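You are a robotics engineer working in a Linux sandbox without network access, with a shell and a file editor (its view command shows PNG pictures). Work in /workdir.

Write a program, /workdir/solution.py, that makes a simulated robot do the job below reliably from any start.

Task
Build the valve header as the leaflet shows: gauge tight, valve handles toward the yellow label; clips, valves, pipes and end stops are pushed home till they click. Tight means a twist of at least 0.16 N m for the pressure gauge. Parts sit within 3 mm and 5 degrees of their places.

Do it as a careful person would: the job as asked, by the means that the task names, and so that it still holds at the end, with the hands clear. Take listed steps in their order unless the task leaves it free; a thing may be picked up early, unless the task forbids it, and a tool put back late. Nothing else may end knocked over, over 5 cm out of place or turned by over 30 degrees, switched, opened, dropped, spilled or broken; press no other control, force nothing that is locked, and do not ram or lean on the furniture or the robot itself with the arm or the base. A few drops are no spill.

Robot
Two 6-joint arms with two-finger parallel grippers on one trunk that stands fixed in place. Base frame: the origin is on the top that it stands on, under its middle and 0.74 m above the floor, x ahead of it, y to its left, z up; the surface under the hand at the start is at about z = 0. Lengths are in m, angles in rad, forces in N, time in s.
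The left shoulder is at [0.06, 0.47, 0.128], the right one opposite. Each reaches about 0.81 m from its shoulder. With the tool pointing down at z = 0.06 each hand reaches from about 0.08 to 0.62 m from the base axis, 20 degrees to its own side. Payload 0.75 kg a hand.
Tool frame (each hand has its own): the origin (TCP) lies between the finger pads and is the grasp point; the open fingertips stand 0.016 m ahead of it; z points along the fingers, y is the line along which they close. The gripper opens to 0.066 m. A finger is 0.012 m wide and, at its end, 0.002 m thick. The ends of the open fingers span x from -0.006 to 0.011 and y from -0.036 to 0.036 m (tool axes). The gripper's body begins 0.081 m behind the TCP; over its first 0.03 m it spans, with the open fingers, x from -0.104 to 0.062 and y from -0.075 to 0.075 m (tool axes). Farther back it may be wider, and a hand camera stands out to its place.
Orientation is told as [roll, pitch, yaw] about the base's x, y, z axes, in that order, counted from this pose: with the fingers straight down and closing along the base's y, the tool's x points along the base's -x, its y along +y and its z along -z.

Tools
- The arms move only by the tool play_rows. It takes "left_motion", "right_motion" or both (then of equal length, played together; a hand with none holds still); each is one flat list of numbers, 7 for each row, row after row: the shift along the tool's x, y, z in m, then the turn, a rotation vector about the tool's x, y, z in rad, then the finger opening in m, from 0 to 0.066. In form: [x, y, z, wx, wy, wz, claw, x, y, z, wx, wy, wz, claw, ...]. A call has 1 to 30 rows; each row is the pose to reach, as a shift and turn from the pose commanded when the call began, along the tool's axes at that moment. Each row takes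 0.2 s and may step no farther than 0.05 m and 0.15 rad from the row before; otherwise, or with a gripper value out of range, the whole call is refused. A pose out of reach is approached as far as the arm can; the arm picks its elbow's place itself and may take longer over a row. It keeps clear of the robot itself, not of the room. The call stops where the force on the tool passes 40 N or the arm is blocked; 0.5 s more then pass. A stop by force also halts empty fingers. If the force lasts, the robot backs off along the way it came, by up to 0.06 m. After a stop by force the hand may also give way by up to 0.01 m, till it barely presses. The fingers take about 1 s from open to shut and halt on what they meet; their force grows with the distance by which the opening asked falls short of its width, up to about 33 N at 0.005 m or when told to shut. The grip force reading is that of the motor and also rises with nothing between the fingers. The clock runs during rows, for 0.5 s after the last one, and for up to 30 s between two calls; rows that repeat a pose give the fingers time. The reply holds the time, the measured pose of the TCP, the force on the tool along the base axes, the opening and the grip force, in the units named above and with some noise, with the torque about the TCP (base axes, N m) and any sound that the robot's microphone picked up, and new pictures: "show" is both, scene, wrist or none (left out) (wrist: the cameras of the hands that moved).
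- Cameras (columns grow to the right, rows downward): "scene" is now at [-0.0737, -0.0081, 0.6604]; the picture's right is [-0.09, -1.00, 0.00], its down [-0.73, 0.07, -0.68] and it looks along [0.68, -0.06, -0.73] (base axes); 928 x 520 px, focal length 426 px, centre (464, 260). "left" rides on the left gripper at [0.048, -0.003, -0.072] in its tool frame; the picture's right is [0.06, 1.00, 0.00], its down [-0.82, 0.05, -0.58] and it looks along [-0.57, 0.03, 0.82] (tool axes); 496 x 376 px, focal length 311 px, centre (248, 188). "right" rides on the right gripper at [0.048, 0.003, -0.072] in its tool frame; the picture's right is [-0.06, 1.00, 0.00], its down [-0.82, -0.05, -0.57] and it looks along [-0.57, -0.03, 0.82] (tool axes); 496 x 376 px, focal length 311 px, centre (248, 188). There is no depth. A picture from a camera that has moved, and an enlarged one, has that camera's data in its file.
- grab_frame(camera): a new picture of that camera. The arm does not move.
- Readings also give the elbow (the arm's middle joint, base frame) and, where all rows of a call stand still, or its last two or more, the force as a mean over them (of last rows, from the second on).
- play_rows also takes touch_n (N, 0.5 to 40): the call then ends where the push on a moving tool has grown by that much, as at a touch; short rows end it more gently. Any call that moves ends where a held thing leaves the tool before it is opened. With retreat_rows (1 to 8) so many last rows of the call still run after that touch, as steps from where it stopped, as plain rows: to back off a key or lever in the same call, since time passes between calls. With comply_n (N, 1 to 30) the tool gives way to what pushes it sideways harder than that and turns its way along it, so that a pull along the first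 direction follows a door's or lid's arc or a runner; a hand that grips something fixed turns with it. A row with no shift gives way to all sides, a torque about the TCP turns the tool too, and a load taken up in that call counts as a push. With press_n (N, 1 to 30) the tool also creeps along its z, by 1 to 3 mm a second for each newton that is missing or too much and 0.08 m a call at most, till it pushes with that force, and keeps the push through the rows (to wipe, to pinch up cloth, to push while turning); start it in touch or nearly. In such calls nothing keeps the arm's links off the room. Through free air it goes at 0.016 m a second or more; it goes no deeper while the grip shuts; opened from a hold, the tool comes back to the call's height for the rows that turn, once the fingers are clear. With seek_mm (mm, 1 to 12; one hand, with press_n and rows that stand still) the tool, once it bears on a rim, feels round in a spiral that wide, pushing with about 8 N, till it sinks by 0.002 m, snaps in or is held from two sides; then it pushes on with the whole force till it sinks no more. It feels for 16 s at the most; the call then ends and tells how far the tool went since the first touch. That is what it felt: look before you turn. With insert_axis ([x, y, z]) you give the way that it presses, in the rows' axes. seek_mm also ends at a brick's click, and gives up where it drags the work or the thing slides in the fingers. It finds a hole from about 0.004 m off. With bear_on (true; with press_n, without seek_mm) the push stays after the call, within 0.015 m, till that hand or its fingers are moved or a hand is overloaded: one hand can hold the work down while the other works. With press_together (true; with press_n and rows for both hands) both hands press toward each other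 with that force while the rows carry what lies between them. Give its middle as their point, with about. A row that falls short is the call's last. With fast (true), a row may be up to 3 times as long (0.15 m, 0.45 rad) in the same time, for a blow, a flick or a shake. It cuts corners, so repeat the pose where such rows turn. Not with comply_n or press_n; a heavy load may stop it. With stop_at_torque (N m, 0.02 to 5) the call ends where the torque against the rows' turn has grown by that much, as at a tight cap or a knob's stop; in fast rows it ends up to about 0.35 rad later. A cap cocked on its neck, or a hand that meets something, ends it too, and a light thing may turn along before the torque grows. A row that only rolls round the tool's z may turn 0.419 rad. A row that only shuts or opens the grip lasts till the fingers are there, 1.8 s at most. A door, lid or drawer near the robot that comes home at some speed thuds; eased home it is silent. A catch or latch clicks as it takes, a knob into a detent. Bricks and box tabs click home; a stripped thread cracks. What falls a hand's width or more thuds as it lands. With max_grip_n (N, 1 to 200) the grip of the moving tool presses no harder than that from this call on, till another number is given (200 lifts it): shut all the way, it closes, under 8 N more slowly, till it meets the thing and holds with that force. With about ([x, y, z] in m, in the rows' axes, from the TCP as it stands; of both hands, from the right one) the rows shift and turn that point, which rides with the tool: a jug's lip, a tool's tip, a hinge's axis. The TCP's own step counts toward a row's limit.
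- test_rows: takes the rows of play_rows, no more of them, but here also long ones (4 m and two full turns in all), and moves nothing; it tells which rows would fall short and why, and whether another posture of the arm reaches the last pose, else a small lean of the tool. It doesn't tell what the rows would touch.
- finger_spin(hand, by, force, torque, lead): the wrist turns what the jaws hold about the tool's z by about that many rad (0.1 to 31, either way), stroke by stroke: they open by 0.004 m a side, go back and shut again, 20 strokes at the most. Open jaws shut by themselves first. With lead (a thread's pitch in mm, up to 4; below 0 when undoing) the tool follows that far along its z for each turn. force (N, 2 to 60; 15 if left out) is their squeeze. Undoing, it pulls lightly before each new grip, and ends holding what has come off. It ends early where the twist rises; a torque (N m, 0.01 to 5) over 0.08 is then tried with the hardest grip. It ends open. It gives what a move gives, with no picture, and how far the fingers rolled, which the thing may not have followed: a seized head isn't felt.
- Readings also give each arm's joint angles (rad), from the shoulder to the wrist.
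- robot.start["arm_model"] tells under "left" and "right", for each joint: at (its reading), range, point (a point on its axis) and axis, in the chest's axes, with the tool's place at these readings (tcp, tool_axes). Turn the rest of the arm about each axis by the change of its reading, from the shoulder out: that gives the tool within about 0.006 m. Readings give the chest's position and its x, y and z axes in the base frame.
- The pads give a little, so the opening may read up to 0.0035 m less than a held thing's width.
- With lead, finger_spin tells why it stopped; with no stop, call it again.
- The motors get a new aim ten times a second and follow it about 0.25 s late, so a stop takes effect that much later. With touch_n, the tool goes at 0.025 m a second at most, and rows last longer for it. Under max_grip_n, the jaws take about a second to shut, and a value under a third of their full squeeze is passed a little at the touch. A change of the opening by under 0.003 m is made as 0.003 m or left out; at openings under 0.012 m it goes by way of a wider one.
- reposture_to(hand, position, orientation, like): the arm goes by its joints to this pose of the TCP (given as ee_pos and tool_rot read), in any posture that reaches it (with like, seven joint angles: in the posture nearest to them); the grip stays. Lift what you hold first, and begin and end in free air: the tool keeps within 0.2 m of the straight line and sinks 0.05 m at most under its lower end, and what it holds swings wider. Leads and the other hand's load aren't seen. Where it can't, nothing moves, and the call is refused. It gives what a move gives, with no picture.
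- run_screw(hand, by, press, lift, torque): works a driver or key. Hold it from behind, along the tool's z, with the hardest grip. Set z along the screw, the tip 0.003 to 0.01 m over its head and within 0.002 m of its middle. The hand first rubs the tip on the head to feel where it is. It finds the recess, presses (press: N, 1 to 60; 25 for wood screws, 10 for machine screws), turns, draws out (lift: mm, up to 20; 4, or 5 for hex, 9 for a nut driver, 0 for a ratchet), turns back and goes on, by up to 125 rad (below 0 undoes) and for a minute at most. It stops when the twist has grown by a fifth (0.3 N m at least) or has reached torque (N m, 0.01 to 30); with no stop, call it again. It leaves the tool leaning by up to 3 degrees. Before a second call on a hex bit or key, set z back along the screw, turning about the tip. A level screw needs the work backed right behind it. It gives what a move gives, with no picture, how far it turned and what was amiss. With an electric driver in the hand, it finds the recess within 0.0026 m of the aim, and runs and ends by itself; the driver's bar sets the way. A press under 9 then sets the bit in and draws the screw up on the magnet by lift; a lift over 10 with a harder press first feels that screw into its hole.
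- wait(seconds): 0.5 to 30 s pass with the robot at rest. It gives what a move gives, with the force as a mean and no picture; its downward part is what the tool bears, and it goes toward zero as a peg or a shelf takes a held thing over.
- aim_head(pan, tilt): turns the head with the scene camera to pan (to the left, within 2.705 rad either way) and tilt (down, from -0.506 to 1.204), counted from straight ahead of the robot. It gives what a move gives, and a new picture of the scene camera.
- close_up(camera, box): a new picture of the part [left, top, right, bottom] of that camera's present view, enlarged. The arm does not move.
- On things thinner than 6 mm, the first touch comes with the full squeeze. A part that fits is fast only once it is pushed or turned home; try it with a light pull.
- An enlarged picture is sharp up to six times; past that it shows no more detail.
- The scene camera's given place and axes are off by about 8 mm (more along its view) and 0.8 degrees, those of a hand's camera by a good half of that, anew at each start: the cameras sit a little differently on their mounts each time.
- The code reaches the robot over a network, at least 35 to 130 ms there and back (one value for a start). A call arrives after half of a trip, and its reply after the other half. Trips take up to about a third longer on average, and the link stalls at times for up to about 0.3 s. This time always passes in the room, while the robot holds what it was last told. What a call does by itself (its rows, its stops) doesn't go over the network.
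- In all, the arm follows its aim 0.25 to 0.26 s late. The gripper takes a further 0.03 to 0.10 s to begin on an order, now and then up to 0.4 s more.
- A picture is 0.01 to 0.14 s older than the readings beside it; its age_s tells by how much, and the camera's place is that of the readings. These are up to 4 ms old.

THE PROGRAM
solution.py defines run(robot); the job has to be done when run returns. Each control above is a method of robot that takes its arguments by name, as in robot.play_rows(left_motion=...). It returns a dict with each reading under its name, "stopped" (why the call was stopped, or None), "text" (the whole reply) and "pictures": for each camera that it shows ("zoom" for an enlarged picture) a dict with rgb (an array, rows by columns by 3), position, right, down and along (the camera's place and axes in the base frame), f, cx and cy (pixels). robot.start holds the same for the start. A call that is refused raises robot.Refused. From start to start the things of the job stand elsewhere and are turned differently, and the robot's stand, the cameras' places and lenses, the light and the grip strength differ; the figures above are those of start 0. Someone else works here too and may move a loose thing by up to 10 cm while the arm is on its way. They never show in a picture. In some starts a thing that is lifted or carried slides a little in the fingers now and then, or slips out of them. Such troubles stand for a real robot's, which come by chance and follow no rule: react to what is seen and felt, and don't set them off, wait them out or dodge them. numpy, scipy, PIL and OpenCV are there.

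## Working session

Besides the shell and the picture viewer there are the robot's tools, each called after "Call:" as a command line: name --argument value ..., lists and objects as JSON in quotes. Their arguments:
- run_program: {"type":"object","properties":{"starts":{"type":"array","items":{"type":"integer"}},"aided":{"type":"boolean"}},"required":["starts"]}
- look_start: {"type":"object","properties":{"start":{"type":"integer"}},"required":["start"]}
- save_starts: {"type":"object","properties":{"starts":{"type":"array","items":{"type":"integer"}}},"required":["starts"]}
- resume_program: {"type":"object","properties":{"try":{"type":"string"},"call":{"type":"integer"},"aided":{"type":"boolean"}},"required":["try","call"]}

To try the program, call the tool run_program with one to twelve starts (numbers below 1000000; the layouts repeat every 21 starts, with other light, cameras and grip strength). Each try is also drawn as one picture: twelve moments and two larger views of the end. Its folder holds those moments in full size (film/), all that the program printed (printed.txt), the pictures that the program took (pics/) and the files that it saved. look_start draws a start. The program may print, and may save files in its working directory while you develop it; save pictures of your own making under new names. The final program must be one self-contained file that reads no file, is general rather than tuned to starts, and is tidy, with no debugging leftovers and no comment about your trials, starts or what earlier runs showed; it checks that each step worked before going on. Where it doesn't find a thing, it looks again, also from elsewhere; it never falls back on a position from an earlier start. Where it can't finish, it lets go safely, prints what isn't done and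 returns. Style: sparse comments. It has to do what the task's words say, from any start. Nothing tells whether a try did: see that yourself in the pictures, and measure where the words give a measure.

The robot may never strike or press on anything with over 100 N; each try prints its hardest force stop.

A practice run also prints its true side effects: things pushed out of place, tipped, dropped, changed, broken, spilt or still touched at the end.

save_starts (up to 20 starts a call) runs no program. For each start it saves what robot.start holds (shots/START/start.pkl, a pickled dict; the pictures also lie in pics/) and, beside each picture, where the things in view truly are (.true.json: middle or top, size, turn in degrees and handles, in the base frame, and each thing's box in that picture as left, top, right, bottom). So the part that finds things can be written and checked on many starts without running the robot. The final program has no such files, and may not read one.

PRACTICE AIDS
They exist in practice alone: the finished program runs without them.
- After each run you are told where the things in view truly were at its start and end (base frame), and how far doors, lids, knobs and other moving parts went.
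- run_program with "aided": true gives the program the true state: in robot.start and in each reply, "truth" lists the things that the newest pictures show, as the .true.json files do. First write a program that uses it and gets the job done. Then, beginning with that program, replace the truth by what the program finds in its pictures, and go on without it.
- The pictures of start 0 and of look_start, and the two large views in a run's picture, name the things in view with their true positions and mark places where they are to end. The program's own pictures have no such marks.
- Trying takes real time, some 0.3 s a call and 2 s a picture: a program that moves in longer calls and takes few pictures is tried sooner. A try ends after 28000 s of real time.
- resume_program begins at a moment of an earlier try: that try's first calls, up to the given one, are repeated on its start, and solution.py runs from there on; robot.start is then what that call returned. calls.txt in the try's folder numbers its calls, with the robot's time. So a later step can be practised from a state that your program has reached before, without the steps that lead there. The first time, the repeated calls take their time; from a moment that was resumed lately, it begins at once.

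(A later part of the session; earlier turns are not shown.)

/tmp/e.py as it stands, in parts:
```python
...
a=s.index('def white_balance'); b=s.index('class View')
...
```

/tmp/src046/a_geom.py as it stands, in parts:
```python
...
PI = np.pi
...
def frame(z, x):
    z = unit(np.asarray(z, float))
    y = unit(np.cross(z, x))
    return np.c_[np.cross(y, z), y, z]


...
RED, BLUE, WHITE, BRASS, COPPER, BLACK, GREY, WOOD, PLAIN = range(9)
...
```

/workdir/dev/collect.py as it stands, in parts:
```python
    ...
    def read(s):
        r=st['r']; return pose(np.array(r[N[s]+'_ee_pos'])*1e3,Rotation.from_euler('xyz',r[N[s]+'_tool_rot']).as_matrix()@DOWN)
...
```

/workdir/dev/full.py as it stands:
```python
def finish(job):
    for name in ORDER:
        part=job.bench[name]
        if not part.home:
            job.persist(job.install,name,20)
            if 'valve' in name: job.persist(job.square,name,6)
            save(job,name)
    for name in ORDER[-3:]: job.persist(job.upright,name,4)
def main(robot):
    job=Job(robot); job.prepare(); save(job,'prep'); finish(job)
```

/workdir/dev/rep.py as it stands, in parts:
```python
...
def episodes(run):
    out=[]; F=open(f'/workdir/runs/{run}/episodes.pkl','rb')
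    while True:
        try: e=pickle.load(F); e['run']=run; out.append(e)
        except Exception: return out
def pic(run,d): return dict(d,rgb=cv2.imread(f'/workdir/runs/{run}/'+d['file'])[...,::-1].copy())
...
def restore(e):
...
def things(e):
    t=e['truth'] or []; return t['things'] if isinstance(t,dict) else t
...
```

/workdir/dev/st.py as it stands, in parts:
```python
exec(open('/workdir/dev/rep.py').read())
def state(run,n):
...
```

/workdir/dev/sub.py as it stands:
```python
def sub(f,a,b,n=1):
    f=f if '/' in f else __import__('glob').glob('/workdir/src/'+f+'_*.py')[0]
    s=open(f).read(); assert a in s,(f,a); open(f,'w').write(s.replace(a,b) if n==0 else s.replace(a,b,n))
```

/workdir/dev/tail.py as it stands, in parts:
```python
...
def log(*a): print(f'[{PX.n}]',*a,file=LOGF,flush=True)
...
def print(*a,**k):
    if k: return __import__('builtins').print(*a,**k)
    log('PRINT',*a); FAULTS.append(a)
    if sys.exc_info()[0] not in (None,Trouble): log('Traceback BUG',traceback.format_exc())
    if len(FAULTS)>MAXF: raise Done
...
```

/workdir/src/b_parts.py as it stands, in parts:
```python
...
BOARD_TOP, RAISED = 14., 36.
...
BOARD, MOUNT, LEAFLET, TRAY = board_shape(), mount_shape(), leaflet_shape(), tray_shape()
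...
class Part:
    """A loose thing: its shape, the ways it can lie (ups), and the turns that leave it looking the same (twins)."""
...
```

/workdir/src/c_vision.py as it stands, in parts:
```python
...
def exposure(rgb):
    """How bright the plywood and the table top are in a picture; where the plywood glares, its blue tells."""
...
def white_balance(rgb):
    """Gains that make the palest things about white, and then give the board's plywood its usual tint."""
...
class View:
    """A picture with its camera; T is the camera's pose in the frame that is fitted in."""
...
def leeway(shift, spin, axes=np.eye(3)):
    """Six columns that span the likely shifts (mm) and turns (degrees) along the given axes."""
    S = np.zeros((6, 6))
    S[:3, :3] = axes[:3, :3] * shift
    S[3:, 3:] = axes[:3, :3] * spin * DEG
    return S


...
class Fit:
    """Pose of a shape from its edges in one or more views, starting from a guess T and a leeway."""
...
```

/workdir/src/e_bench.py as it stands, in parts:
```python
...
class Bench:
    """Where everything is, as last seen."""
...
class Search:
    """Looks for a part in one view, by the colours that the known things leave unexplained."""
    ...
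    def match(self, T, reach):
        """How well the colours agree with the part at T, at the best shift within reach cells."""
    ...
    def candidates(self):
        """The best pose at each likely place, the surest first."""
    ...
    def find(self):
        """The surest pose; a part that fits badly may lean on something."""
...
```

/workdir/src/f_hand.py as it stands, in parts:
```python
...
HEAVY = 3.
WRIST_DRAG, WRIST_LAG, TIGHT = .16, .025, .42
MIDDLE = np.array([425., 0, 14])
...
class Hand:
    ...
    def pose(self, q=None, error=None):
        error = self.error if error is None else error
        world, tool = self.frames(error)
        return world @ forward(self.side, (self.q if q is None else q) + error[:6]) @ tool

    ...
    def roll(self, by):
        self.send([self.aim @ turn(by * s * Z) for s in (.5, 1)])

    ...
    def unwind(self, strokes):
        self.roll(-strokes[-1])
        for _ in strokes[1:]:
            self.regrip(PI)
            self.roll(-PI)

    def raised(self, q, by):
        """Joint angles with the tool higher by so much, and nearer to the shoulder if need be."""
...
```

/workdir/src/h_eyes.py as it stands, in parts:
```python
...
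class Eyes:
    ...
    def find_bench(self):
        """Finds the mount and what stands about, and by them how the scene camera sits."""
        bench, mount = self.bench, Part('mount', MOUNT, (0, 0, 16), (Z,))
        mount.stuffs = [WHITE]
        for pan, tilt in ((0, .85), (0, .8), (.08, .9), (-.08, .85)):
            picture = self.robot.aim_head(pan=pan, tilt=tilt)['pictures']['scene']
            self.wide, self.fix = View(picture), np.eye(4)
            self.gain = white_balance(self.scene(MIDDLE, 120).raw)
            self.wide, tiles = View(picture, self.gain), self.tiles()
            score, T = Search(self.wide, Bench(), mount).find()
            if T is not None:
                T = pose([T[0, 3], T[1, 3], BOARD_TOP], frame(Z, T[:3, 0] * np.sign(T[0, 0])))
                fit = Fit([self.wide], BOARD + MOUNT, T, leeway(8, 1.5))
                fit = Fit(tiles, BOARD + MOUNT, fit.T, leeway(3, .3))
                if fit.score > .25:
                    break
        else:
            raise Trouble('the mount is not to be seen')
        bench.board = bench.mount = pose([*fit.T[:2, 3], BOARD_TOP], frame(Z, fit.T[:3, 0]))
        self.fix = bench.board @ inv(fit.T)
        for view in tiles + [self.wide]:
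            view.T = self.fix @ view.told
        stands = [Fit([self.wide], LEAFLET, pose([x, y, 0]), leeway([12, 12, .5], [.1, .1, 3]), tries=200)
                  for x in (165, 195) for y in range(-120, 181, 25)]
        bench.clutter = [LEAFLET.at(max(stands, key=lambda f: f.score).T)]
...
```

```bash
cd /workdir && python3 - <<'E'
exec(open('dev/sub.py').read())
sub('src/f_hand.py','WRIST_DRAG, WRIST_LAG, TIGHT = .16, .025, .42','WRIST_DRAG, WRIST_LAG, TIGHT = .16, .04, .42')
sub('src/f_hand.py','''            self.roll(-PI)

''','''            self.roll(-PI - WRIST_LAG / 4)

''')
E
./mk.sh dev/tail.py dev/full.py; cat dev/rep.py; cat dev/util.py | head -60; python3 dev/mont.py /tmp/m.png 2 .9 runs/053_start1061/p0003_scene.png runs/053_start1061/p0004_zoom.png runs/053_start1061/p0005_zoom.png runs/053_start1061/p0006_zoom.png
```

```text
exec(open('/workdir/dev/util.py').read())
import types, os
def episodes(run):
    out=[]; F=open(f'/workdir/runs/{run}/episodes.pkl','rb')
    while True:
        try: e=pickle.load(F); e['run']=run; out.append(e)
        except Exception: return out
def pic(run,d): return dict(d,rgb=cv2.imread(f'/workdir/runs/{run}/'+d['file'])[...,::-1].copy())
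class Out(Exception): pass
class Player:
    Refused=KeyError
    def __init__(s,e): s.e=e; s.i=0; s.start=pickle.load(open('/workdir/shots/0/start.pkl','rb'))
    def nxt(s,key):
        if s.i>=len(s.e['pics']): raise Out
        s.i+=1; return {'pictures':{key:pic(s.e['run'],s.e['pics'][s.i-1])}}
    def grab_frame(s,camera): return s.nxt(camera)
    def close_up(s,**k): return s.nxt('zoom')
    def aim_head(s,**k): return s.nxt('scene')
def cam(d):
    if d is None: return None
    v=object.__new__(View); vars(v).update(d); return v
def restore(e):
    L,a,k=pickle.loads(e['head']); job=Job(Player(e)); b=job.bench
    b.board,b.mount=L['board'],L['mount']; b.clutter=[Shape(arrays=c) for c in L['clutter']]
    for p,d in zip(b.parts,L['parts']): vars(p).update(d)
    for h,d in zip(job.hands,L['hands']): vars(h).update(d); h.held=h.held and b[h.held]; h.wide=cam(h.wide)
    vars(job.eyes).update(L['eyes']); job.eyes.wide=cam(job.eyes.wide)
    def dec(x):
        if x[0]=='View': v=View(pic(e['run'],x[1][0]),x[1][1]); v.T=x[2]; return v
        if x[0]=='Part': return b[x[1]]
        if x[0]=='Hand': return job.hands[x[1]=='right']
        if x[0]=='Shape': return Shape(arrays=x[1])
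        if x[0]=='Pic': return pic(e['run'],x[1])
        if x[0]=='List': return [dec(y) for y in x[1]]
        return x[1]
    return job,[dec(x) for x in a],{n:dec(x) for n,x in k.items()}
def replay(e):
    job,a,k=restore(e); return job,a,getattr(job.eyes,e['name'])(*a,**k)
def ep(run,n,name=None): return [e for e in episodes(run) if e['n']==n and name in (None,e['name'])][0]
def things(e):
    t=e['truth'] or []; return t['things'] if isinstance(t,dict) else t
def D(A,B): v,w=gap(A,B); return f'{v.round(1)}{(w/DEG).round(1)}'
class Mosaic(Player):
    """serves scene close-ups from all the scene pictures of an episode"""
    def __init__(s,e,wide=None):
        Player.__init__(s,e); s.P=sorted((pic(e['run'],d) for d in e['pics']),key=lambda p:p['f']); s.w=wide or dict(f=s.P[0]['f'],centre=np.array([s.P[0]['cx'],s.P[0]['cy']])-.5)
    def aim_head(s,**k): return {'pictures':{'scene':s.P[0]}}
    def close_up(s,camera,box):
        k=928/(box[2]-box[0]); f=s.w['f']*k; c=(s.w['centre']+.5-box[:2])*k; out=np.zeros((520,928,3),np.uint8)
        for p in s.P:
            a=f/p['f']
            if a<.7: continue
            M=np.c_[np.eye(2)*a,c-.5-a*(np.array([p['cx'],p['cy']])-.5)]
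            cv2.warpAffine(p['rgb'],M,(928,520),out,cv2.INTER_CUBIC,cv2.BORDER_TRANSPARENT)
        return {'pictures':{'zoom':dict(s.P[0],rgb=out,f=f,cx=c[0],cy=c[1])}}
def tr_of(th,part,T=None):
    c=[t for t in th if part.kind in t['name'] and (part.colour or '') in t['name'] and 'mount' not in t['name'] and 'board' not in t['name']]
    T=part.T if T is None else T
    return min(c,key=lambda t:norm(np.array(t['centre'])*1e3-part.centre(T))) if c and T is not None else None
def alltruth(st):
    out={}
    for k in (st%21,st%21+21):
        if k<40:
            for c in ('scene','left','right'):
                for t in json.load(open(f'/workdir/shots/{k}/pics/000_{c}.true.json'))['things']:
                    out[t['name'],round(t['centre'][0],2) if 'clip' in t['name'] else 0,round(t['centre'][1],1) if 'clip' in t['name'] else 0]=t
    return list(out.values())
import sys,glob,json,pickle,time
sys.path.insert(0,'/workdir/dev')
for f in sorted(glob.glob('/workdir/src/*.py')): exec(compile(open(f).read(),f,'exec'))
from mont import mont
np.set_printoptions(precision=2,suppress=True,linewidth=170)
def loadpic(f):
    d=json.load(open(f[:-4]+'.json')); d['rgb']=cv2.imread(f)[...,::-1].copy(); return d
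def draw(view,items,others=None,k=1,gamma=1):
    im=cv2.resize(np.ascontiguousarray((255*(view.raw[...,::-1]/255.)**gamma).astype(np.uint8)),None,fx=k,fy=k,interpolation=cv2.INTER_CUBIC)
    for i,sh in enumerate(items):
        e=Edges(view,sh,others,2000)
        for u,b in zip(e.uv,e.border): cv2.circle(im,tuple(((u+.5)*k*8-4).astype(int)),7,[(0,255,0),(255,0,255),(255,255,0)][i%3] if b else (0,160,255),-1,cv2.LINE_AA,3)
    return im
NAME={-1:'left',1:'right'}
def readT(r,s): return pose(np.array(r[NAME[s]+'_ee_pos'])*1e3,Rotation.from_euler('xyz',r[NAME[s]+'_tool_rot']).as_matrix()@DOWN)
def readq(r,s): return np.delete(np.array(r[NAME[s]+'_joint angles']),2)
def truth(s): return {(t['name'],i):t for i,t in enumerate(json.load(open(f'/workdir/shots/{s}/pics/000_scene.true.json'))['things'])}
```

View /tmp/m.png

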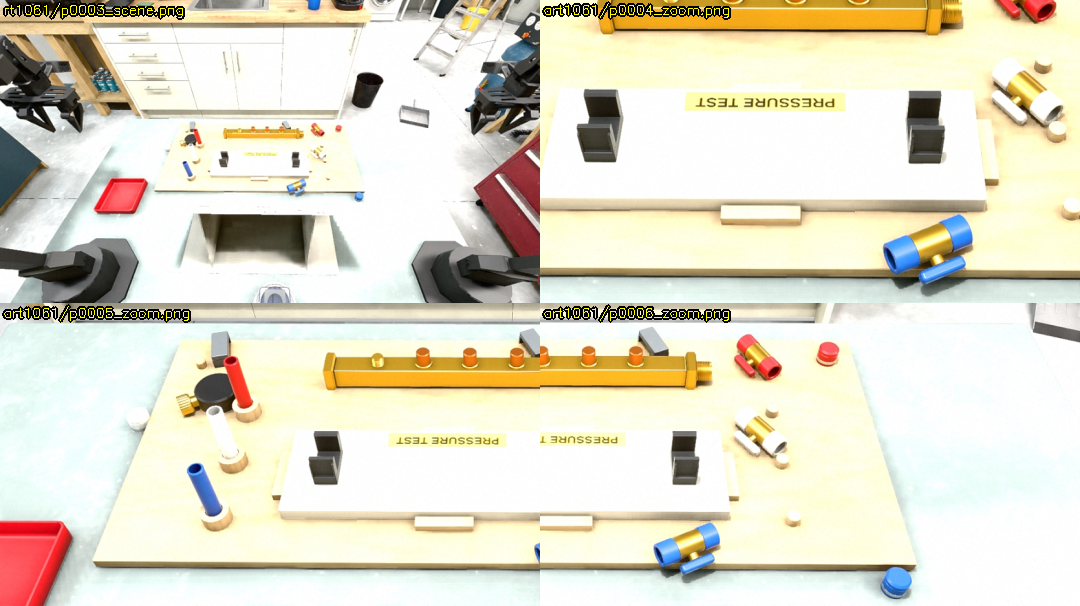

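```bash
cd /workdir && cat > /tmp/t.py <<'E'
exec(open('/workdir/dev/rep.py').read())
e=episodes('053_start1061')[0]
for k in range(4):
    P=[pic(e['run'],d) for d in e['pics'][4*k:4*k+4]]
    gain=white_balance(P[1]['rgb']); wide=View(P[0],gain); tiles=[View(p,gain) for p in P[2:]]
    mount=Part('mount', MOUNT, (0, 0, 16), (Z,)); mount.stuffs=[WHITE]
    score,T=Search(wide,Bench(),mount).find()
    print(gain,exposure(wide.rgb),[exposure(t.rgb) for t in tiles],score,T is not None and T[:3,3])
    t0=time.time()
    fits=[Fit([wide], BOARD + MOUNT, pose([425,y,14]), leeway(12, 1.5),tries=300) for y in range(-100,101,25)]
    print([(round(f.score,2),f.T[:2,3].round()) for f in fits],time.time()-t0)
    f=max(fits,key=lambda f:f.score); f=Fit(tiles, BOARD + MOUNT, f.T, leeway(3, .3)); print(f.score,f.T[:3,3])
E
python3 /tmp/t.py; sed -n 140,268p src/c_vision.py
```

```text
[1.09 1.05 1.  ] 0.99573857 [np.float32(1.1276412), np.float32(1.1428608)] 0.1524516011283028 [557.44 548.97  14.  ]
[(0.03, array([423., -99.])), (0.03, array([428., -74.])), (0.05, array([429., -40.])), (0.06, array([427., -18.])), (0.32, array([425.,  36.])), (0.33, array([425.,  37.])), (0.33, array([425.,  37.])), (0.33, array([425.,  37.])), (0.06, array([423.,  94.]))] 0.5611376762390137
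0.3428515110342192 [425.9   37.11  10.38]
[1.1  1.06 1.  ] 0.99573857 [np.float32(1.1327144), np.float32(1.1428608)] 0.1424991152077828 [556.2  548.32  14.  ]
[(0.03, array([ 424., -100.])), (0.03, array([428., -74.])), (0.04, array([424., -50.])), (0.05, array([424., -18.])), (0.31, array([425.,  37.])), (0.31, array([425.,  37.])), (0.32, array([425.,  37.])), (0.32, array([425.,  37.])), (0.05, array([427.,  93.]))] 0.5957305431365967
0.3343002093076131 [426.14  37.13  10.22]
[1.1  1.06 1.  ] 1.0413972 [np.float32(1.1327144), np.float32(1.1428608)] 0.11861253124896151 [ 666.31 -420.75   14.  ]
[(0.03, array([ 428., -100.])), (0.04, array([427., -71.])), (0.05, array([429., -42.])), (0.05, array([427., -19.])), (0.31, array([426.,  36.])), (0.31, array([426.,  37.])), (0.32, array([425.,  37.])), (0.31, array([425.,  37.])), (0.06, array([424.,  94.]))] 0.5896046161651611
0.3300363953139061 [426.5   36.88  10.32]
[1.1  1.06 1.  ] 1.0464703 [np.float32(1.1327144), np.float32(1.1428608)] 0.13792983442942364 [550.88 546.22  14.  ]
[(0.03, array([427., -99.])), (0.04, array([429., -71.])), (0.05, array([423., -45.])), (0.06, array([424., -19.])), (0.33, array([425.,  36.])), (0.33, array([425.,  37.])), (0.33, array([425.,  37.])), (0.33, array([425.,  37.])), (0.06, array([423.,  94.]))] 0.611506462097168
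0.3344167879725538 [425.54  37.23   9.87]
        self.k, self.u, self.P, self.uv, self.z, self.n = (a[good] for a in (k, u, P, uv, z, n))
        self.behind, self.ahead = sides[0][good], sides[1][good]
        self.border = self.behind != self.ahead
        self.count = len(self.P)

    def slope(self, about):
        """Pixel shift of each point for a shift and a turn of the shape about a point."""
        R = self.view.T[:3, :3]
        xy = (self.uv - self.view.centre) / self.view.f
        J = (R.T[None, :2] - xy[..., None] * R[:, 2]) * (self.view.f / self.z)[:, None, None]
        return np.concatenate([J, np.cross((self.P - about)[:, None], J)], -1)

    def support(self, uv, blur, pick=slice(None)):
        """How well the picture shows these edges at the places uv (points by tries by 2)."""
        n, behind, ahead = self.n[pick], self.behind[pick], self.ahead[pick]
        n = n.astype(np.float32)[:, None]
        e = self.view.field(None, blur, uv)
        plain = e[..., 0] * (n[..., 0] ** 2 - n[..., 1] ** 2) + e[..., 1] * 2 * n[..., 0] * n[..., 1]
        out = .4 * np.clip(plain, -.3, 1)
        signed, count = np.zeros_like(out), np.zeros((len(out), 1), np.float32)
        for stuff in self.view.stuff:
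            sign = (ahead == stuff).astype(np.float32) - (behind == stuff)
            i = np.flatnonzero(sign)
            if len(i):
                g = self.view.field(stuff, blur, uv[i])
                signed[i] += sign[i, None] * (g[..., 0] * n[i, :, 0] + g[..., 1] * n[i, :, 1])
                count[i] += 1
        return out + .6 * np.clip(signed / np.sqrt(np.maximum(count, 1)), -.5, 1)

    def measure(self, reach):
        """Offset along the normal to the likeliest edge near each point, and its weight."""
        steps = np.arange(-np.ceil(reach) - 1, np.ceil(reach) + 1.1, .5)
        uv = self.uv[:, None] + steps[:, None] * self.n[:, None]
        colour = sample(self.view.smooth, uv)
        g = np.linalg.norm(colour[:, 2:] - colour[:, :-2], axis=-1)
        fit = np.maximum(self.support(uv[:, 2:-2], 1.5), 0)
        mid = g[:, 1:-1]
        merit = fit * mid / (mid + .02) * ((mid >= g[:, 2:]) & (mid >= g[:, :-2]))
        i = (merit * np.exp(-(steps[2:-2] / reach) ** 2)).argmax(1)
        j = np.arange(self.count)
        a, b, c = g[j, i], g[j, i + 1], g[j, i + 2]
        return steps[i + 2] + .25 * np.clip((c - a) / (2 * b - a - c + 1e-9), -1, 1), merit[j, i]


def leeway(shift, spin, axes=np.eye(3)):
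    """Six columns that span the likely shifts (mm) and turns (degrees) along the given axes."""
    S = np.zeros((6, 6))
    S[:3, :3] = axes[:3, :3] * shift
    S[3:, 3:] = axes[:3, :3] * spin * DEG
    return S


def moved_cov(cov, by):
    """A covariance of shift and turn, told for a point that lies by so much from the present one."""
    A = np.eye(6)
    A[:3, 3:] = np.cross(np.eye(3), by).T
    return A @ cov @ A.T


class Fit:
    """Pose of a shape from its edges in one or more views, starting from a guess T and a leeway."""

    def __init__(self, views, shape, T, S, others=None, about=(0, 0, 0), search=True, tries=500):
        self.views, self.shape, self.others, self.S = views, shape, others, S
        self.start, self.about = T, apply(T, about)
        self.x = np.zeros(6)
        self.score, self.count, self.explained, self.cov = 0., 0, 0., S @ S.T
        if search:
            self.search(tries)
        self.refine((5, 3, 2, 1.5) if search else (7, 4, 2.5, 1.5))

    @property
    def T(self):
        m = self.S @ self.x
        return shifted(turn(m[3:], self.about), m[:3]) @ self.start

    def edges(self, most=500):
        shape = self.shape.at(self.T)
        found = [Edges(v, shape, self.others, most) for v in self.views]
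        pivot = self.about + (self.S @ self.x)[:3]
        return [(e, e.slope(pivot) @ self.S) for e in found if e.count]

    def search(self, tries):
        swarm, shrink = None, 1.
        for blur in (12, 6, 6, 3, 3, 1.5):
            seen = self.edges(130)
            if not seen:
                return
            J = np.concatenate([j for _, j in seen])
            size = np.sqrt((J ** 2).sum(1).mean(0)) + 1e-6
            if swarm is None:
                if blur > 3 and size.max() < 1.2 * blur:
                    continue
                swarm = RNG.normal(size=(3 * tries, 6))
            else:
                jitter = RNG.normal(size=(tries, 6)) * np.minimum(.7 * blur / size, shrink)
                jitter[:len(swarm)] = 0
                swarm = np.resize(swarm, (tries, 6)) + jitter
            shrink *= .7
            score = 0
            for e, j in seen:
                uv = e.uv[:, None] + (j @ (swarm - self.x).T).transpose(0, 2, 1)
                score = score + e.support(uv, blur).sum(0)
            score = score / len(J) - .004 * (swarm ** 2).sum(1)
            swarm = swarm[np.argsort(-score)[:tries // 12]]
            self.x = swarm[0].copy()

    def refine(self, reaches):
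        for reach in reaches:
            seen = self.edges()
            if not seen:
                self.score, self.count, self.explained = 0., 0, 0.
                return
            J = np.concatenate([np.einsum('ni,nij->nj', e.n, j) for e, j in seen])
            off, merit = (np.concatenate(a) for a in zip(*(e.measure(reach) for e, _ in seen)))
            step = np.zeros(6)
            for _ in range(5):
                miss = off - J @ step
                w = merit / (1 + (miss / (reach / 2.5)) ** 2) ** 2 * min(1, 150 / len(J))
                H = J.T @ (w[:, None] * J) + np.eye(6)
                step = np.linalg.solve(H, J.T @ (w * off) - self.x)
            self.x = self.x + step
        hit = merit * np.exp(-(miss / 1.5) ** 2)
        border = np.concatenate([e.border for e, _ in seen])
        self.count = int(border.sum())
        self.score = float(hit.sum() / (self.count + .4 * (len(J) - self.count) + 10))
        self.cov = self.S @ np.linalg.inv(H) @ self.S.T
        crowd = np.concatenate([np.exp(-cdist(e.uv, e.uv, 'sqeuclidean') / 100).sum(1) for e, _ in seen])
        self.explained = float(((hit - .08) / crowd).sum())
```

```bash
cd /workdir && python3 - <<'E'
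exec(open('dev/sub.py').read())
sub('src/h_eyes.py','''            score, T = Search(self.wide, Bench(), mount).find()
            if T is not None:
                T = pose([T[0, 3], T[1, 3], BOARD_TOP], frame(Z, T[:3, 0] * np.sign(T[0, 0])))
                fit = Fit([self.wide], BOARD + MOUNT, T, leeway(8, 1.5))
                fit = Fit(tiles, BOARD + MOUNT, fit.T, leeway(3, .3))
                if fit.score > .25:
                    break
''','''            guesses = [pose(MIDDLE + [x, y, 0]) for x in (-40, 0, 40) for y in range(-160, 161, 40)]
            for _, T in Search(self.wide, Bench(), mount).candidates():
                guesses.append(pose([T[0, 3], T[1, 3], BOARD_TOP], frame(Z, T[:3, 0] * np.sign(T[0, 0]))))
            fit = max((Fit([self.wide], BOARD + MOUNT, T, leeway(10, 1.5), tries=300) for T in guesses), key=lambda f: f.score)
            fit = Fit(tiles, BOARD + MOUNT, fit.T, leeway(3, .3))
            if fit.score > .25:
                break
''')
E
./mk.sh dev/tail.py dev/full.py
for r in 053_start1060 053_start65 053_start88; do grep -n "PRINT" runs/$r/log.txt; done; sed -n 24,75p runs/053_start1060/log.txt | cut -c1-200
```

```text
41:[35] PRINT header: the header is not to be seen
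93:[104] PRINT header: the grip on the header missed
353:[426] PRINT white valve: stopped in row 15 (right hand): the held thing left the tool; the commanded pose is now the measured one
368:[441] PRINT white valve: the fingers do not get round the white valve
381:[454] PRINT white valve: the fingers do not get round the white valve
40:[33] PRINT header: the header is not to be seen
337:[405] PRINT red valve: the red valve does not lie as thought
659:[761] PRINT blue stop: it does not go in
[18]   first clip (array([ 439.1, -246.2,   26.3]), array([-0.2,  0.1, 10. ]))
[18]   second clip (array([581.7, 244.6,  26.1]), array([-0.,  0., 10.]))
[18]   blue stop (array([ 239.1, -355.4,   12.2]), array([ 6.7,  7.4, -0.2]))
[18]   white stop (array([513.4, 377.3,  24.5]), array([ 0.,  0., 10.]))
[18]   red stop (array([ 432.7, -318.8,   10.7]), array([ 0.1, -0. , 10. ]))
[24]   locate left 0.45 n292 [-13.3  -1.9   2.3][ 0.2 -0.4 -2.1]
[24]   locate left 0.39 n276 [ 0.8  1.9 -3.4][ 0.5 -1.   0.3]
[24]   locate left 0.45 n267 [-0.2 -1.7  0.2][-0.3 -0.2 -0.3]
[24] lens left [-3.4  0.5 -2.4][-0.6  0.3 -0. ] [ 1.1 -0.6  0.8 -1.1 -0.8 -1.4] [-9.4 -0.3 -0.5]
[31]   locate right 0.46 n325 [-21.4   2.6   1.8][ 3.8  4.2 -1.8]
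[31]   locate right 0.44 n341 [ 3.6 -2.8  2.3][ 0.4 -0.6 -0.3]
[31]   locate right 0.50 n263 [ 1.1 -0.9  1. ][ 0.2 -0.2  0. ]
[31] lens right [-5.2  2.3  5.8][0.3 0.  0.4] [-1.5 -0.5  0.3  6.1 -0.8  0.8] [-13.8  -6.   -0.5]
[32] SAVED prep 32  t=60 real=99 robot=42
[32] plan header left w 15.8 firm False cost 23.5 z [ 5.5 -4.5 -7. ] at [612.3 -21.7  31.1] [  8. 192.   0.] 16s
[34]   locate left 0.15 n28 [ 1.  -0.4  0. ][-0.1 -0.2  0.1]
[35]   spot header False
[35] PRINT header: the header is not to be seen
[39]   inspect header 3 None (array([514.6,  -9.7,  30.5]), array([ 0.1,  0. , 10. ]))
[39] plan header left w 15.8 firm False cost 19.5 z [ 6.9 -1.  -7.1] at [514.6  -9.7  30.5] [-8. 16.  0.] 5s
[42]   locate left 0.57 n47 [ 3.1 -0.  -0.3][ 0.1 -0.3  0.5]
[43]   spot header [ 1.6  0.4 -0.2][-0.1  0.5  0. ]
[44]     slide [0.7 0.9 2.2][-0.1  0.   0.3] F [-5.4  5.8 -1.3] load 0.0
[45]   locate left 0.50 n49 [ 1.  -0.1 -0.9][-0.  -0.1  0. ]
[46]   spot header [1.  0.  0.7][0.1 0.2 0. ]
[47]     slide [ 0.4  1.2 -0.4][ 0.1  0.  -0.2] F [ 0.5 -1.3 -1.5] load 0.0
[48]     jaws 0 -> 15.5 32.6
[50]     jaws 29.0 -> 29.4 0.1
[51]     slide [ 0.   0.5 -2. ][ 0.1 -0.1  0.2] F [ 4.1 -6.1 -0.3] load 0.0
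[56]   inspect header 3 None (array([503.3,   2. ,  31.4]), array([ 0.2,  0. , 10. ]))
[56] plan header right w 15.8 firm False cost 24.1 z [ 6.9  0.8 -7.2] at [503.3   2.   31.4] [  0. -48.   0.] 12s
[59]   locate right 0.41 n54 [ 1.3 -1.3 -1. ][-0.3 -0.2  0.3]
[60]   spot header [2.3 0.4 0.1][-0.5 -0.3 -0.1]
[61]     slide [ 0.  -0.5  2.5][ 0.  -0.2  0.1] F [1.  2.2 0.5] load 0.0
[62]   locate right 0.45 n47 [ 2.  -0.4 -1.4][ 0.  -0.2  0.2]
[63]   spot header [ 0.7  0.1 -0.6][0.3 0.4 0.4]
[64]     slide [-0.   0.3  0.2][-0.1 -0.1 -0.1] F [3.3 4.9 0. ] load 0.0
[65]     jaws 0 -> 15.2 32.8
[67]     jaws 28.7 -> 29.4 0.8
[68]     slide [ 0.6 -3.1 -1.3][-0.1  0.3 -0.4] F [-3.4 -4.3 -1.2] load 0.0
[73]   inspect header 3 None (array([494.6, -37.8,  31. ]), array([ 0.1,  0. , 10. ]))
[73] plan header right w 15.8 firm True cost 20.0 z [ 4.1  5.7 -7.1] at [494.6 -37.8  31. ] False 10s
[76]   locate right 0.50 n239 [ 2.2 -1.   0.1][ 0.  -0.4 -0.6]
[77]   spot header [ 3.9  0.4 -2.2][ 0.6 -2.9  0.2]
[78]     slide [-1.7 -0.1 -0.9][-0.4  0.1  0.2] F [-4.9 -4.1 -0.7] load 0.0
[79]   locate right 0.45 n95 [ 1.4 -0.4 -0.4][ 0.1 -0.2  0.1]
[80]   spot header [0.2 0.4 0.5][0.1 0.4 0.1]
[81]     slide [-1.6 -0.7 -3.1][-0.4  0.2  0.2] F [-5.3 -5.8 -2.1] load 0.0
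[82]     slide [-0.5  0.3 -1.4][ 0. -0. -0.] F [-0.5  0.  -3.4] load 0.0
[83]     jaws 0 -> 15.5 32.7
[84]     slide [0.8 1.1 3.6][ 0.3 -0.1 -0. ] F [ 1.9  2.4 -7.2] load 5.3
[85]   grip 0.43 w15.5 [-1.1 -0.9  0.4][ 0.9 -0.   0.9] true[511. -29.  80.] -96.0 1
```

```bash
cd /workdir && sed -n 560,720p runs/053_start88/log.txt | cut -c1-190
```

```text
[647]   grip 0.42 w22.4 [-0.  0.  0.][-0.1  0.  -0. ] true[425.  26. 234.] 45.0 2
[648]   locate left 0.39 n209 [-0.1 -0.7  0.2][-0.2  0.1 -0. ]
[649]     slide [ 0.4  1.  -1.8][0.4 0.2 0.1] F [-1.9  3.2 -1.2] load 0.1
[651]   held 0.39 off [ 0.4 -0.1 -0.2] tilt [ 0.1 -0.3] yaw -0.5 dgrip [ 0.1 -0.  -0.2][0.1 0.  0. ] true[426.  27. 219.] 45.0 1
[652]     tap [0. 0.] -> [-1.   1.3  8.4] F [-2.6  4.8 -1.1]
[652] NOTE feel white stop True 1
[653]     slide [ 0.7 -1.3  3.5][-0.4 -0.4 -0.2] F [  6.6 -10.7   6.6] load 0.1
[654]     bear 7.0 [-0.4  0.4 -0.4][ 0.   0.1 -0.1] F [ 5.6 -8.  14.7] 
[655]    ! play_rows  ['heard: snap']
[655]     bear 12.724137931034484 [ 0.1  0.8 -0.8][ 0.1  0.1 -0.1] F [-1.   1.  17.4] snap
[656]     bear 0 [-0.1  0.1  0.1][ 0.1 -0.  -0. ] F [ 3.9 -6.5  3. ] snap
[657]     slide [0.2 1.  0.1][0.  0.  0.1] F [-3.8  4.7 -2.8] load 0.1
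[658]     slide [0.2 1.  0. ][0. 0. 0.] F [ 1.4 -1.2 -0.4] load 0.1
[659]     jaws 35.9 -> 35.3 0.1
[660]     slide [ 1.5  1.3 -2.2][ 0.5  0.1 -0.3] F [ 0.2 -0.5 -1.1] load 0.0
[664] SAVED white stop 664 true[425.  28. 198.] 45.0 0 t=1215 real=1623 robot=1311
[664] plan blue stop right w 24 firm True cost 2.1 z [ 0.1  4.1 -9.1] at [ 485.3 -308.8   12.2] False 8s
[666]   locate right 0.29 n35 [-0.1 -0.8 -0.3][0.1 0.3 0. ]
[667]   spot blue stop [ 0.8 -1.6 -2. ][-0.6  0.  -0.7]
[668]     slide [ 0.1 -0.2 -0.1][-0.1 -0.  -0. ] F [ 2.1 -0.8 -1.7] load 0.0
[669]   locate right 0.18 n28 [ 0.3 -0.6 -0.4][0.1 0.  0. ]
[670]   spot blue stop [ 0.3 -0.4 -1.1][-0.2  0.  -0. ]
[671]     slide [-1.   1.6  0.5][ 0.  -0.1  0.2] F [-6.8 -0.7  0.4] load 0.0
[672]     jaws 0 -> 22.4 33.0
[673]     slide [ 0.3  0.  -1.2][ 0.1 -0.  -0.3] F [-0.4  0.3 -1.8] load 0.1
[674]   grip 0.40 w22.4 [ 0.3 -0.2 -0.3][ 0.2 -0.  -0.4] true[ 496. -321.   38.] 178.0 90
[674]  put True [421.  88. 187.] z [ 8.9  2.3 -3.9] 0s
[675] NOTE sway blue [-0.2 -1.2 -0. ] 0.47 true[425.  82. 160.] -166.0 0
[677]   grip 0.46 w22.4 [ 0.3 -0.  -0.6][-0. -0.  0.] true[419.  78. 228.] 1.0 1
[678]   locate right 0.30 n96 [-0.8 -0.5  0.4][ 0.2 -0.  -0.1]
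[679]     slide [-0.7  0.1  0.4][-0.1 -0.1 -0.3] F [ -3.8 -12.   -3. ] load 0.1
[681]   held 0.47 off [-0.3 -0.8  0.8] tilt [-0.1  0. ] yaw -0.9 dgrip [ 0.1  0.1 -0.3][ 0.  -0.  -0.1] true[421.  80. 220.] 1.0 0
[682]     tap [0. 0.] -> [-0.7  2.4 15.3] F [-2.2 -5.   0.6]
[683]     tap [ 0.3 -0.5] -> [ 1.6  0.4 15.4] F [0.4 2.  1.3]
[684]     tap [-0.6 -0.6] -> [-0.2  1.2 15.3] F [2.  5.2 2.2]
[685]     tap [-0.7 -1.9] -> [-0.2 -1.  15.3] F [ 0.1 -3.7  0.5]
[685] NOTE feel blue stop False 4
[686]     slide [-0.  -1.4 -1.9][-0.3 -0.  -0. ] F [ -3.4 -10.   -4.3] load 0.1
[688] NOTE sway blue [-0.8  0.7 -0. ] 0.47 true[426.  82. 160.] -166.0 0
[690]   grip 0.47 w22.4 [-0.1 -0.1  0.3][-0. -0. -0.] true[422.  83. 226.] 1.0 1
[691]   locate right 0.23 n83 [0.1 0.5 0.1][ 0. -0.  0.]
[692]     slide [0.  0.9 0.8][ 0.4  0.1 -0.1] F [2.8 5.3 0.3] load 0.1
[694]   held 0.46 off [0.3 0.8 1.2] tilt [ 0.1 -0.4] yaw -0.7 dgrip [ 0.2  0.  -0.4][ 0. -0. -0.] true[421.  82. 221.] 1.0 1
[695]     tap [0. 0.] -> [-1.4  0.7 15.3] F [-0.9 -5.3 -1.2]
[696]     tap [ 0.9 -0.3] -> [ 0.7  0.1 15.2] F [-2.9 -6.7 -1.6]
[697]     tap [-0.  -1.1] -> [ 0.9 -0.7 15.4] F [0.9 2.7 1.8]
[698]     tap [-0.9 -1.2] -> [-0.3 -1.7 15.3] F [-0.1  0.7  1.4]
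[698] NOTE feel blue stop False 4
[699]     slide [-0.7 -1.4 -0.6][-0.2  0.1  0. ] F [-0.6 -1.9 -1.8] load 0.1
[701] NOTE sway blue [-1.4  0.2 -0. ] 0.49 true[426.  83. 160.] -166.0 0
[703]   grip 0.47 w22.4 [-0.1 -0.1  0.3][-0.  -0.   0.1] true[422.  80. 226.] 1.0 1
[704]   locate right 0.24 n84 [-0.3  0.3 -0.1][0. 0. 0.]
[705]     slide [ 0.1  0.3 -1. ][0.  0.2 0.1] F [-2.1 -5.  -2.4] load 0.1
[707]   held 0.47 off [-0.2 -0.3 -0.8] tilt [ 0.2 -0.3] yaw -0.7 dgrip [ 0.1  0.1 -0.2][-0.  -0.   0.1] true[421.  81. 219.] 1.0 0
[708]     tap [0. 0.] -> [-0.6  1.6 15.5] F [-0.5  1.1  0.9]
[709]     tap [ 0.2 -0.9] -> [ 0.5  0.2 15.4] F [-0.9 -3.6  0.6]
[710]     tap [-0.8 -1.5] -> [-0.1  0.2 15.1] F [1.3 3.4 1.7]
[711]     tap [-0.6 -2.3] -> [-1.1 -1.5 15.2] F [0.9 5.4 1.9]
[711] NOTE feel blue stop False 4
[712]     slide [ 0.2  0.2 -2. ][-0.1  0.  -0. ] F [-0.6  0.2 -1.9] load 0.1
[714] NOTE sway blue [ 0.  0. -0.] 0.14 true[426.  83. 160.] -166.0 1
[716]   grip 0.47 w22.4 [-0.1 -0.1  0.2][-0. -0. -0.] true[424.  79. 228.] 1.0 0
[717]   locate right 0.26 n75 [ 0.1 -0.2  0.5][-0. -0. -0.]
[718]     slide [ 0.9 -0.6 -0.5][ 0.   0.2 -0.1] F [-1.  -3.6 -2.3] load 0.1
[720]   held 0.47 off [ 0.2 -2.2  0.1] tilt [ 0.3 -0.1] yaw -0.8 dgrip [ 0.2 -0.  -0.4][ 0. -0. -0.] true[424.  80. 220.] 1.0 0
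[721]     slide [-0.  -0.  -0.1][-0.1 -0.1  0.1] F [-1.3 -4.6 -1.7] load 0.1
[723]   held 0.49 off [ 1.2 -0.6  0.4] tilt [-0.  -0.1] yaw -0.7 dgrip [-0. -0. -0.][-0.1 -0.   0.1] true[424.  82. 220.] 1.0 0
[724]     slide [-0.6  0.4  1. ][-0.  -0.1  0.1] F [ -4.5 -11.3  -2.8] load 0.1
[726]   held 0.48 off [1.2 0.3 1.5] tilt [-0.  -0.1] yaw -0.6 dgrip [-0.  -0.   0.1][-0. -0.  0.] true[424.  82. 221.] 1.0 0
[727]     tap [0. 0.] -> [-0.2  2.6 15.5] F [3.3 9.7 3.7]
[728]     tap [ 0.1 -0.5] -> [ 0.9  0.3 13.6] F [1.6 5.  0.8]
[729]     tap [-0.7 -1. ] -> [-0.5  0.1 15.4] F [2.4 2.5 1.9]
[730]     tap [-0.3 -2.1] -> [ 0.3 -0.6 15.3] F [-0.5 -2.7  0.3]
[730] NOTE feel blue stop False 4
[731]     slide [-0.3  0.1  0.2][0.3 0.  0. ] F [ 0.5  2.4 -0.6] load 0.1
[733] NOTE sway blue [-1.   0.4 -0. ] 0.54 true[426.  83. 160.] -166.0 0
[735]   grip 0.47 w22.4 [-0.2  0.1  0.3][ 0.  -0.  -0.1] true[422.  82. 225.] 1.0 0
[736]   locate right 0.28 n87 [-0.1  0.1  0. ][-0.  0.  0.]
[737]     slide [-0.3  0.6  0. ][-0.  -0.2  0.2] F [4.5 9.8 1.2] load 0.1
[739]   held 0.48 off [-0.7 -0.3  0.5] tilt [-0.1 -0. ] yaw -0.5 dgrip [ 0.1  0.  -0.2][ 0. -0. -0.] true[422.  81. 220.] 1.0 1
[740]     tap [0. 0.] -> [ 0.3 -0.3 15.3] F [-1.1 -3.8  0.5]
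[741]     tap [-0.9  0.5] -> [-1.1  0.6 15.3] F [ 3.1 11.2  3.4]
[742]     tap [0.8 0.8] -> [ 0.8  0.4 14.2] F [0.2 0.9 0.5]
[743]     tap [-0.8 -1. ] -> [-0.5 -0.5 15.3] F [ 0.4 -0.2  1.2]
[743] NOTE feel blue stop False 4
[744]     slide [ 0.4 -0.7 -1.1][-0.  -0.  -0.3] F [3.2 6.5 1.2] load 0.1
[746] NOTE sway blue [ 0.  0. -0.] 0.12 true[426.  83. 160.] -166.0 0
[748]   grip 0.47 w22.4 [-0.1 -0.   0.2][-0. -0.  0.] true[423.  80. 225.] 1.0 0
[749]   locate right 0.26 n92 [-0.1 -0.3  0.1][ 0.  0. -0.]
[750]     slide [-1.8 -0.7 -1.2][-0.2  0.2  0. ] F [-2.1 -6.7 -2.6] load 0.1
[752]   held 0.48 off [-1.6 -1.3 -0.8] tilt [0.3 0.2] yaw -0.8 dgrip [ 0.1  0.1 -0.2][ 0.  -0.  -0.1] true[421.  80. 219.] 1.0 0
[753]     slide [-0.7  0.3 -0.6][-0.2  0.1  0.2] F [ -4.4 -11.   -3.2] load 0.1
[755]   held 0.48 off [ 1.2 -0.1 -0. ] tilt [0.1 0.1] yaw -0.6 dgrip [-0.   0.1  0.1][-0. -0. -0.] true[423.  81. 220.] 1.0 0
[756]     tap [0. 0.] -> [ 0.1  1.8 15.4] F [-0.1 -1.8  0.2]
[757]     tap [-0.  -0.9] -> [ 1.2  0.  15.1] F [2.4 6.8 2. ]
[758]     tap [-0.9 -1.1] -> [-0.5  0.1 15.2] F [-1.8 -2.2 -0.4]
[759]     tap [-0.4 -2.1] -> [ 0.3 -0.5 15.2] F [0.9 0.  0.9]
[759] NOTE feel blue stop False 4
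[760]     slide [ 0.  -0.2 -2.1][-0.2  0.2 -0.1] F [-0.7  0.6 -1.7] load 0.1
[761] PRINT blue stop: it does not go in
[762]  put False [ 470.5 -334.5   12. ] z [-3.4  1.9 -9.2] 8s
[764]   grip 0.45 w22.4 [-0.3 -0.4  0.7][-0.1 -0.   0.1] true[ 489. -353.   39.] -117.0 89
[765]   locate right 0.15 n10 [-0.4 -0.1 -0.4][ 0.  -0.   0.1]
[766]     slide [-0.9  0.7 -1.1][ 0.1  0.2 -0.1] F [-2.7 -1.  -0.5] load 0.1
[767]     slide [0.9 0.2 2.5][ 0.  -0.2  0. ] F [-6.5 -1.5  0.9] load 0.1
[768]     bear 0 [-0.1  0.2 -0. ][ 0. -0.  0.] F [ 0.1 -0.8  0.8] 
[769]     jaws 35.9 -> 35.3 0.0
[770]     slide [-1.   0.3 -1.6][-0.3  0.3  0. ] F [ 0.8 -0.1 -0.8] load 0.0
[770] plan blue stop right w 24 firm True cost 3.4 z [-3.3  1.9 -9.3] at [ 480.8 -339.6   11.4] False 9s
[772]   locate right 0.16 n94 [ 0.1 -0.1 -0.2][ 0. -0. -0.]
[773]   spot blue stop [-1.7  1.7  1.7][ 0.4  0.6 -0.8]
[774]     slide [1.9 0.3 0.8][-0.1 -0.3 -0.3] F [9.3 1.4 0.7] load 0.0
[775]   locate right 0.17 n106 [ 0.6 -0.2 -0.2][ 0. -0.  0.]
[776]   spot blue stop [ 0.4 -0.4  0.1][0.2 0.4 0.4]
[777]     slide [-0.  -0.2 -0.7][-0.   0.1  0. ] F [ 3.7  1.1 -0.2] load 0.0
[778]     jaws 0 -> 22.4 32.8
[779]     slide [-1.8 -0.2 -0.3][0.1 0.3 0.1] F [-1.6  0.5 -2.4] load 0.1
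[780]   grip 0.43 w22.4 [-0.1 -0.1 -0.1][ 0. -0.  0.] true[ 488. -351.   39.] -121.0 90
[780]  put True [421.  88. 187.] z [ 8.9  2.3 -3.8] 0s
[781] NOTE sway blue [-0.4 -0.8 -0. ] 0.46 true[426.  83. 160.] -166.0 0
[783]   grip 0.34 w22.4 [-0.2  0.1  0.5][-0.1  0.  -0.2] true[422.  81. 229.] 1.0 1
[784]   locate right 0.24 n112 [-0.9 -0.5 -0.2][-0.1  0.3  0.1]
[785]     slide [-1.1  1.1 -0.3][ 0.2 -0.1 -0.1] F [-0.6  0.9 -1.4] load 0.1
[787]   held 0.34 off [ 0.1  0.9 -1. ] tilt [-0.1 -0.4] yaw -0.7 dgrip [-0.3 -0.   0.5][0.1 0.  0.2] true[423.  82. 222.] 0.0 1
[788]     tap [0. 0.] -> [-0.5  0.1 12.6] F [0.1 1.9 1.4]
[789]     tap [ 1.  -0.4] -> [ 2.1 -1.9 12.5] F [-2.4 -6.  -0.4]
[789] NOTE feel blue stop True 2
[790]     slide [ 0.7  0.6 13.6][ 1.  -1.1  0.3] F [2.2 4.5 4.5] load 0.1
[791]     slide [ 0.   1.9 -2.6][-0.2 -0.1  0.3] F [ 5.3 14.9  1.8] load 0.1
[793] NOTE sway blue [ 0.  0. -0.] 0.00 true[426.  83. 160.] -166.0 0
[795]   grip 0.33 w22.4 [ 0.2  0.  -0.4][-0.1  0.  -0.3] true[425.  81. 230.] 1.0 1
[796]   locate right 0.24 n120 [-0.1  0.   0.1][-0.  0.  0.]
[797]     slide [ 0.9 -1.8 -0.1][ 0.1  0.1 -0.4] F [-0.8 -3.1 -2.6] load 0.1
[799]   held 0.35 off [ 2.  -2.3 -0.7] tilt [-0.1  0.2] yaw -0.9 dgrip [-0.2  0.1  0.4][-0.1  0.  -0.4] true[425.  80. 222.] 0.0 1
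[800]     slide [-0.2 -0.3 -1.8][-0.3 -0.1  0.1] F [ 0.4  0.2 -1.8] load 0.1
[802]   held 0.34 off [ 0.8 -1.1 -2.3] tilt [-0.2  0.6] yaw -0.9 dgrip [-0.   0.1  0.1][-0.1  0.  -0.4] true[424.  81. 221.] 0.0 1
[803]     slide [-0.6  0.7 -0.4][0.1 0.1 0.2] F [-0.4  1.6 -1.4] load 0.1
[805]   held 0.35 off [ 0.3  0.4 -1. ] tilt [ 0.  -0.3] yaw -0.8 dgrip [ 0.  -0.  -0.1][0.1 0.  0.1] true[423.  82. 222.] 0.0 1
[806]     tap [0. 0.] -> [-0.7  0.8 12.5] F [1.8 6.6 0.8]
[806] NOTE feel blue stop True 1
[807]     slide [ 1.4 -0.  13.2][ 0.5 -1.2 -0.1] F [0.9 2.  5. ] load 0.1
[808]     slide [ 0.   0.4 -0.1][-0.1 -0.  -0. ] F [2.8 9.1 0.1] load 0.1
[810] NOTE sway blue [ 0.  0. -0.] 0.00 true[426.  83. 160.] -166.0 0
[812]   grip 0.34 w22.4 [ 0.2 -0.1 -0.4][0.2 0.  0.4] true[424.  81. 229.] 0.0 1
[813]   locate right 0.24 n115 [-0.1  0.  -0. ][0. 0. 0.]
[814]     slide [-0.3  0.   0.4][ 0.  -0.   0.1] F [-1.8 -5.3 -1.8] load 0.1
[816]   held 0.35 off [ 1.1  0.1 -0.4] tilt [-0.2  0. ] yaw -0.5 dgrip [-0.2  0.   0.4][-0.   0.  -0.1] true[424.  82. 223.] 0.0 1
[817]     tap [0. 0.] -> [-1.1 -0.1 12.7] F [ 0.  -0.7 -0.3]
[818]     tap [0.8 0. ] -> [ 1.3 -0.9 11.9] F [-1.1 -4.8 -1.5]
[818] NOTE feel blue stop True 2
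[819]     slide [-0.3  0.3  2. ][0.4 0.1 0.2] F [-1.  -3.8 -1.2] load 0.1
[820]     bear 7.0 [-0.1  0.5 -3. ][-0.3  0.2  0.1] F [0.8 3.2 9. ] 
[821]    ! play_rows  ['heard: snap']
[821]     bear 16.655172413793103 [ 0.8  0.6 -1.3][-0.1 -0.   0.1] F [ 1.3  2.3 24.6] snap
[822]     bear 0 [-0.2  0.2  0.1][-0.  -0.   0.1] F [-0.1  0.7 -0.3] snap
[823]     slide [ 0.7  0.4 -0.2][-0.  -0.1  0. ] F [-1.7 -6.9 -3.4] load 0.1
[824]     slide [ 0.5  0.3 -0. ][0.1 0.  0.1] F [ 0.2  0.7 -1.9] load 0.1
[825]     jaws 35.9 -> 35.3 0.1
[826]     slide [ 0.1 -0.1  1.2][ 0.2 -0.   0.1] F [1.7 3.9 0.6] load 0.0
[830] SAVED blue stop 830 true[425.  82. 198.] 1.0 0 t=1523 real=2146 robot=1774
[831] NOTE sway red [ 0.2  0.1 -0. ] 0.45 true[426. -27. 160.] 120.0 0
```

```bash
cd /workdir && cat > /tmp/t.py <<'E'
exec(open('/workdir/dev/rep.py').read())
import re
rows=[]
for d in sorted(glob.glob('runs/04[67]*')+glob.glob('runs/053*')):
    run=d[5:]; L=open(d+'/log.txt').read().splitlines()
    E={e['n']:e for e in episodes(run) if e['name']=='held_pose'}
    for i,l in enumerate(L[:-1]):
        m=re.match(r'\[(\d+)\]   held \S+ off \[(.*?)\]',l)
        if m and 'tap' in L[i+1]:
            e=E[int(m[1])]; job,a,k=restore(e); h=a[0]; p=h.held; th=things(e)
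            off=np.array(m[2].split(),float)
            if p.kind not in ('pipe','stop'): continue
            me=[t for t in th if p.colour in t['name'] and p.kind in t['name']]
            un=[t for t in th if p.colour in t['name'] and {'pipe':'valve','stop':'pipe'}[p.kind] in t['name']]
            if not me or not un: continue
            tgt=np.array(un[0]['centre'][:2])*1e3-[6.7*(p.kind=='pipe'),0]
            err=np.array(me[0]['centre'][:2])*1e3-tgt-off[:2]
            rows.append((p.kind=='stop',*err,*h.pose()[:3,2]))
R=np.array(rows)
for s in (0,1):
    r=R[R[:,0]==s]; print(s,len(r),r[:,1:3].mean(0),r[:,1:3].std(0),np.percentile(np.abs(r[:,1:3]),[50,90,100],axis=0).T)
print(R[np.abs(R[:,1:3]).max(1)>2.4])
E
python3 /tmp/t.py
```

```text
0 41 [-0.29  0.16] [0.67 0.57] [[0.5 1.1 2.1]
 [0.4 0.9 1.5]]
1 48 [-1.31 -0.38] [1.43 0.72] [[0.85 3.3  5.3 ]
 [0.4  1.33 1.9 ]]
[[ 1.   -3.2   0.1   0.14  0.54 -0.83]
 [ 1.   -3.7  -1.2   0.89  0.23 -0.38]
 [ 1.   -5.3  -0.8   0.89  0.23 -0.39]
 [ 1.   -4.8  -1.7   0.89  0.23 -0.39]
 [ 1.   -3.2  -1.3   0.89  0.23 -0.39]
 [ 1.   -3.3  -1.7   0.89  0.23 -0.38]
 [ 1.   -4.2  -1.9   0.89  0.23 -0.39]
 [ 1.   -3.1  -1.9   0.9   0.23 -0.38]
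 [ 1.   -3.3  -1.4   0.89  0.23 -0.38]
 [ 1.   -3.1  -1.1   0.89  0.23 -0.38]]
```

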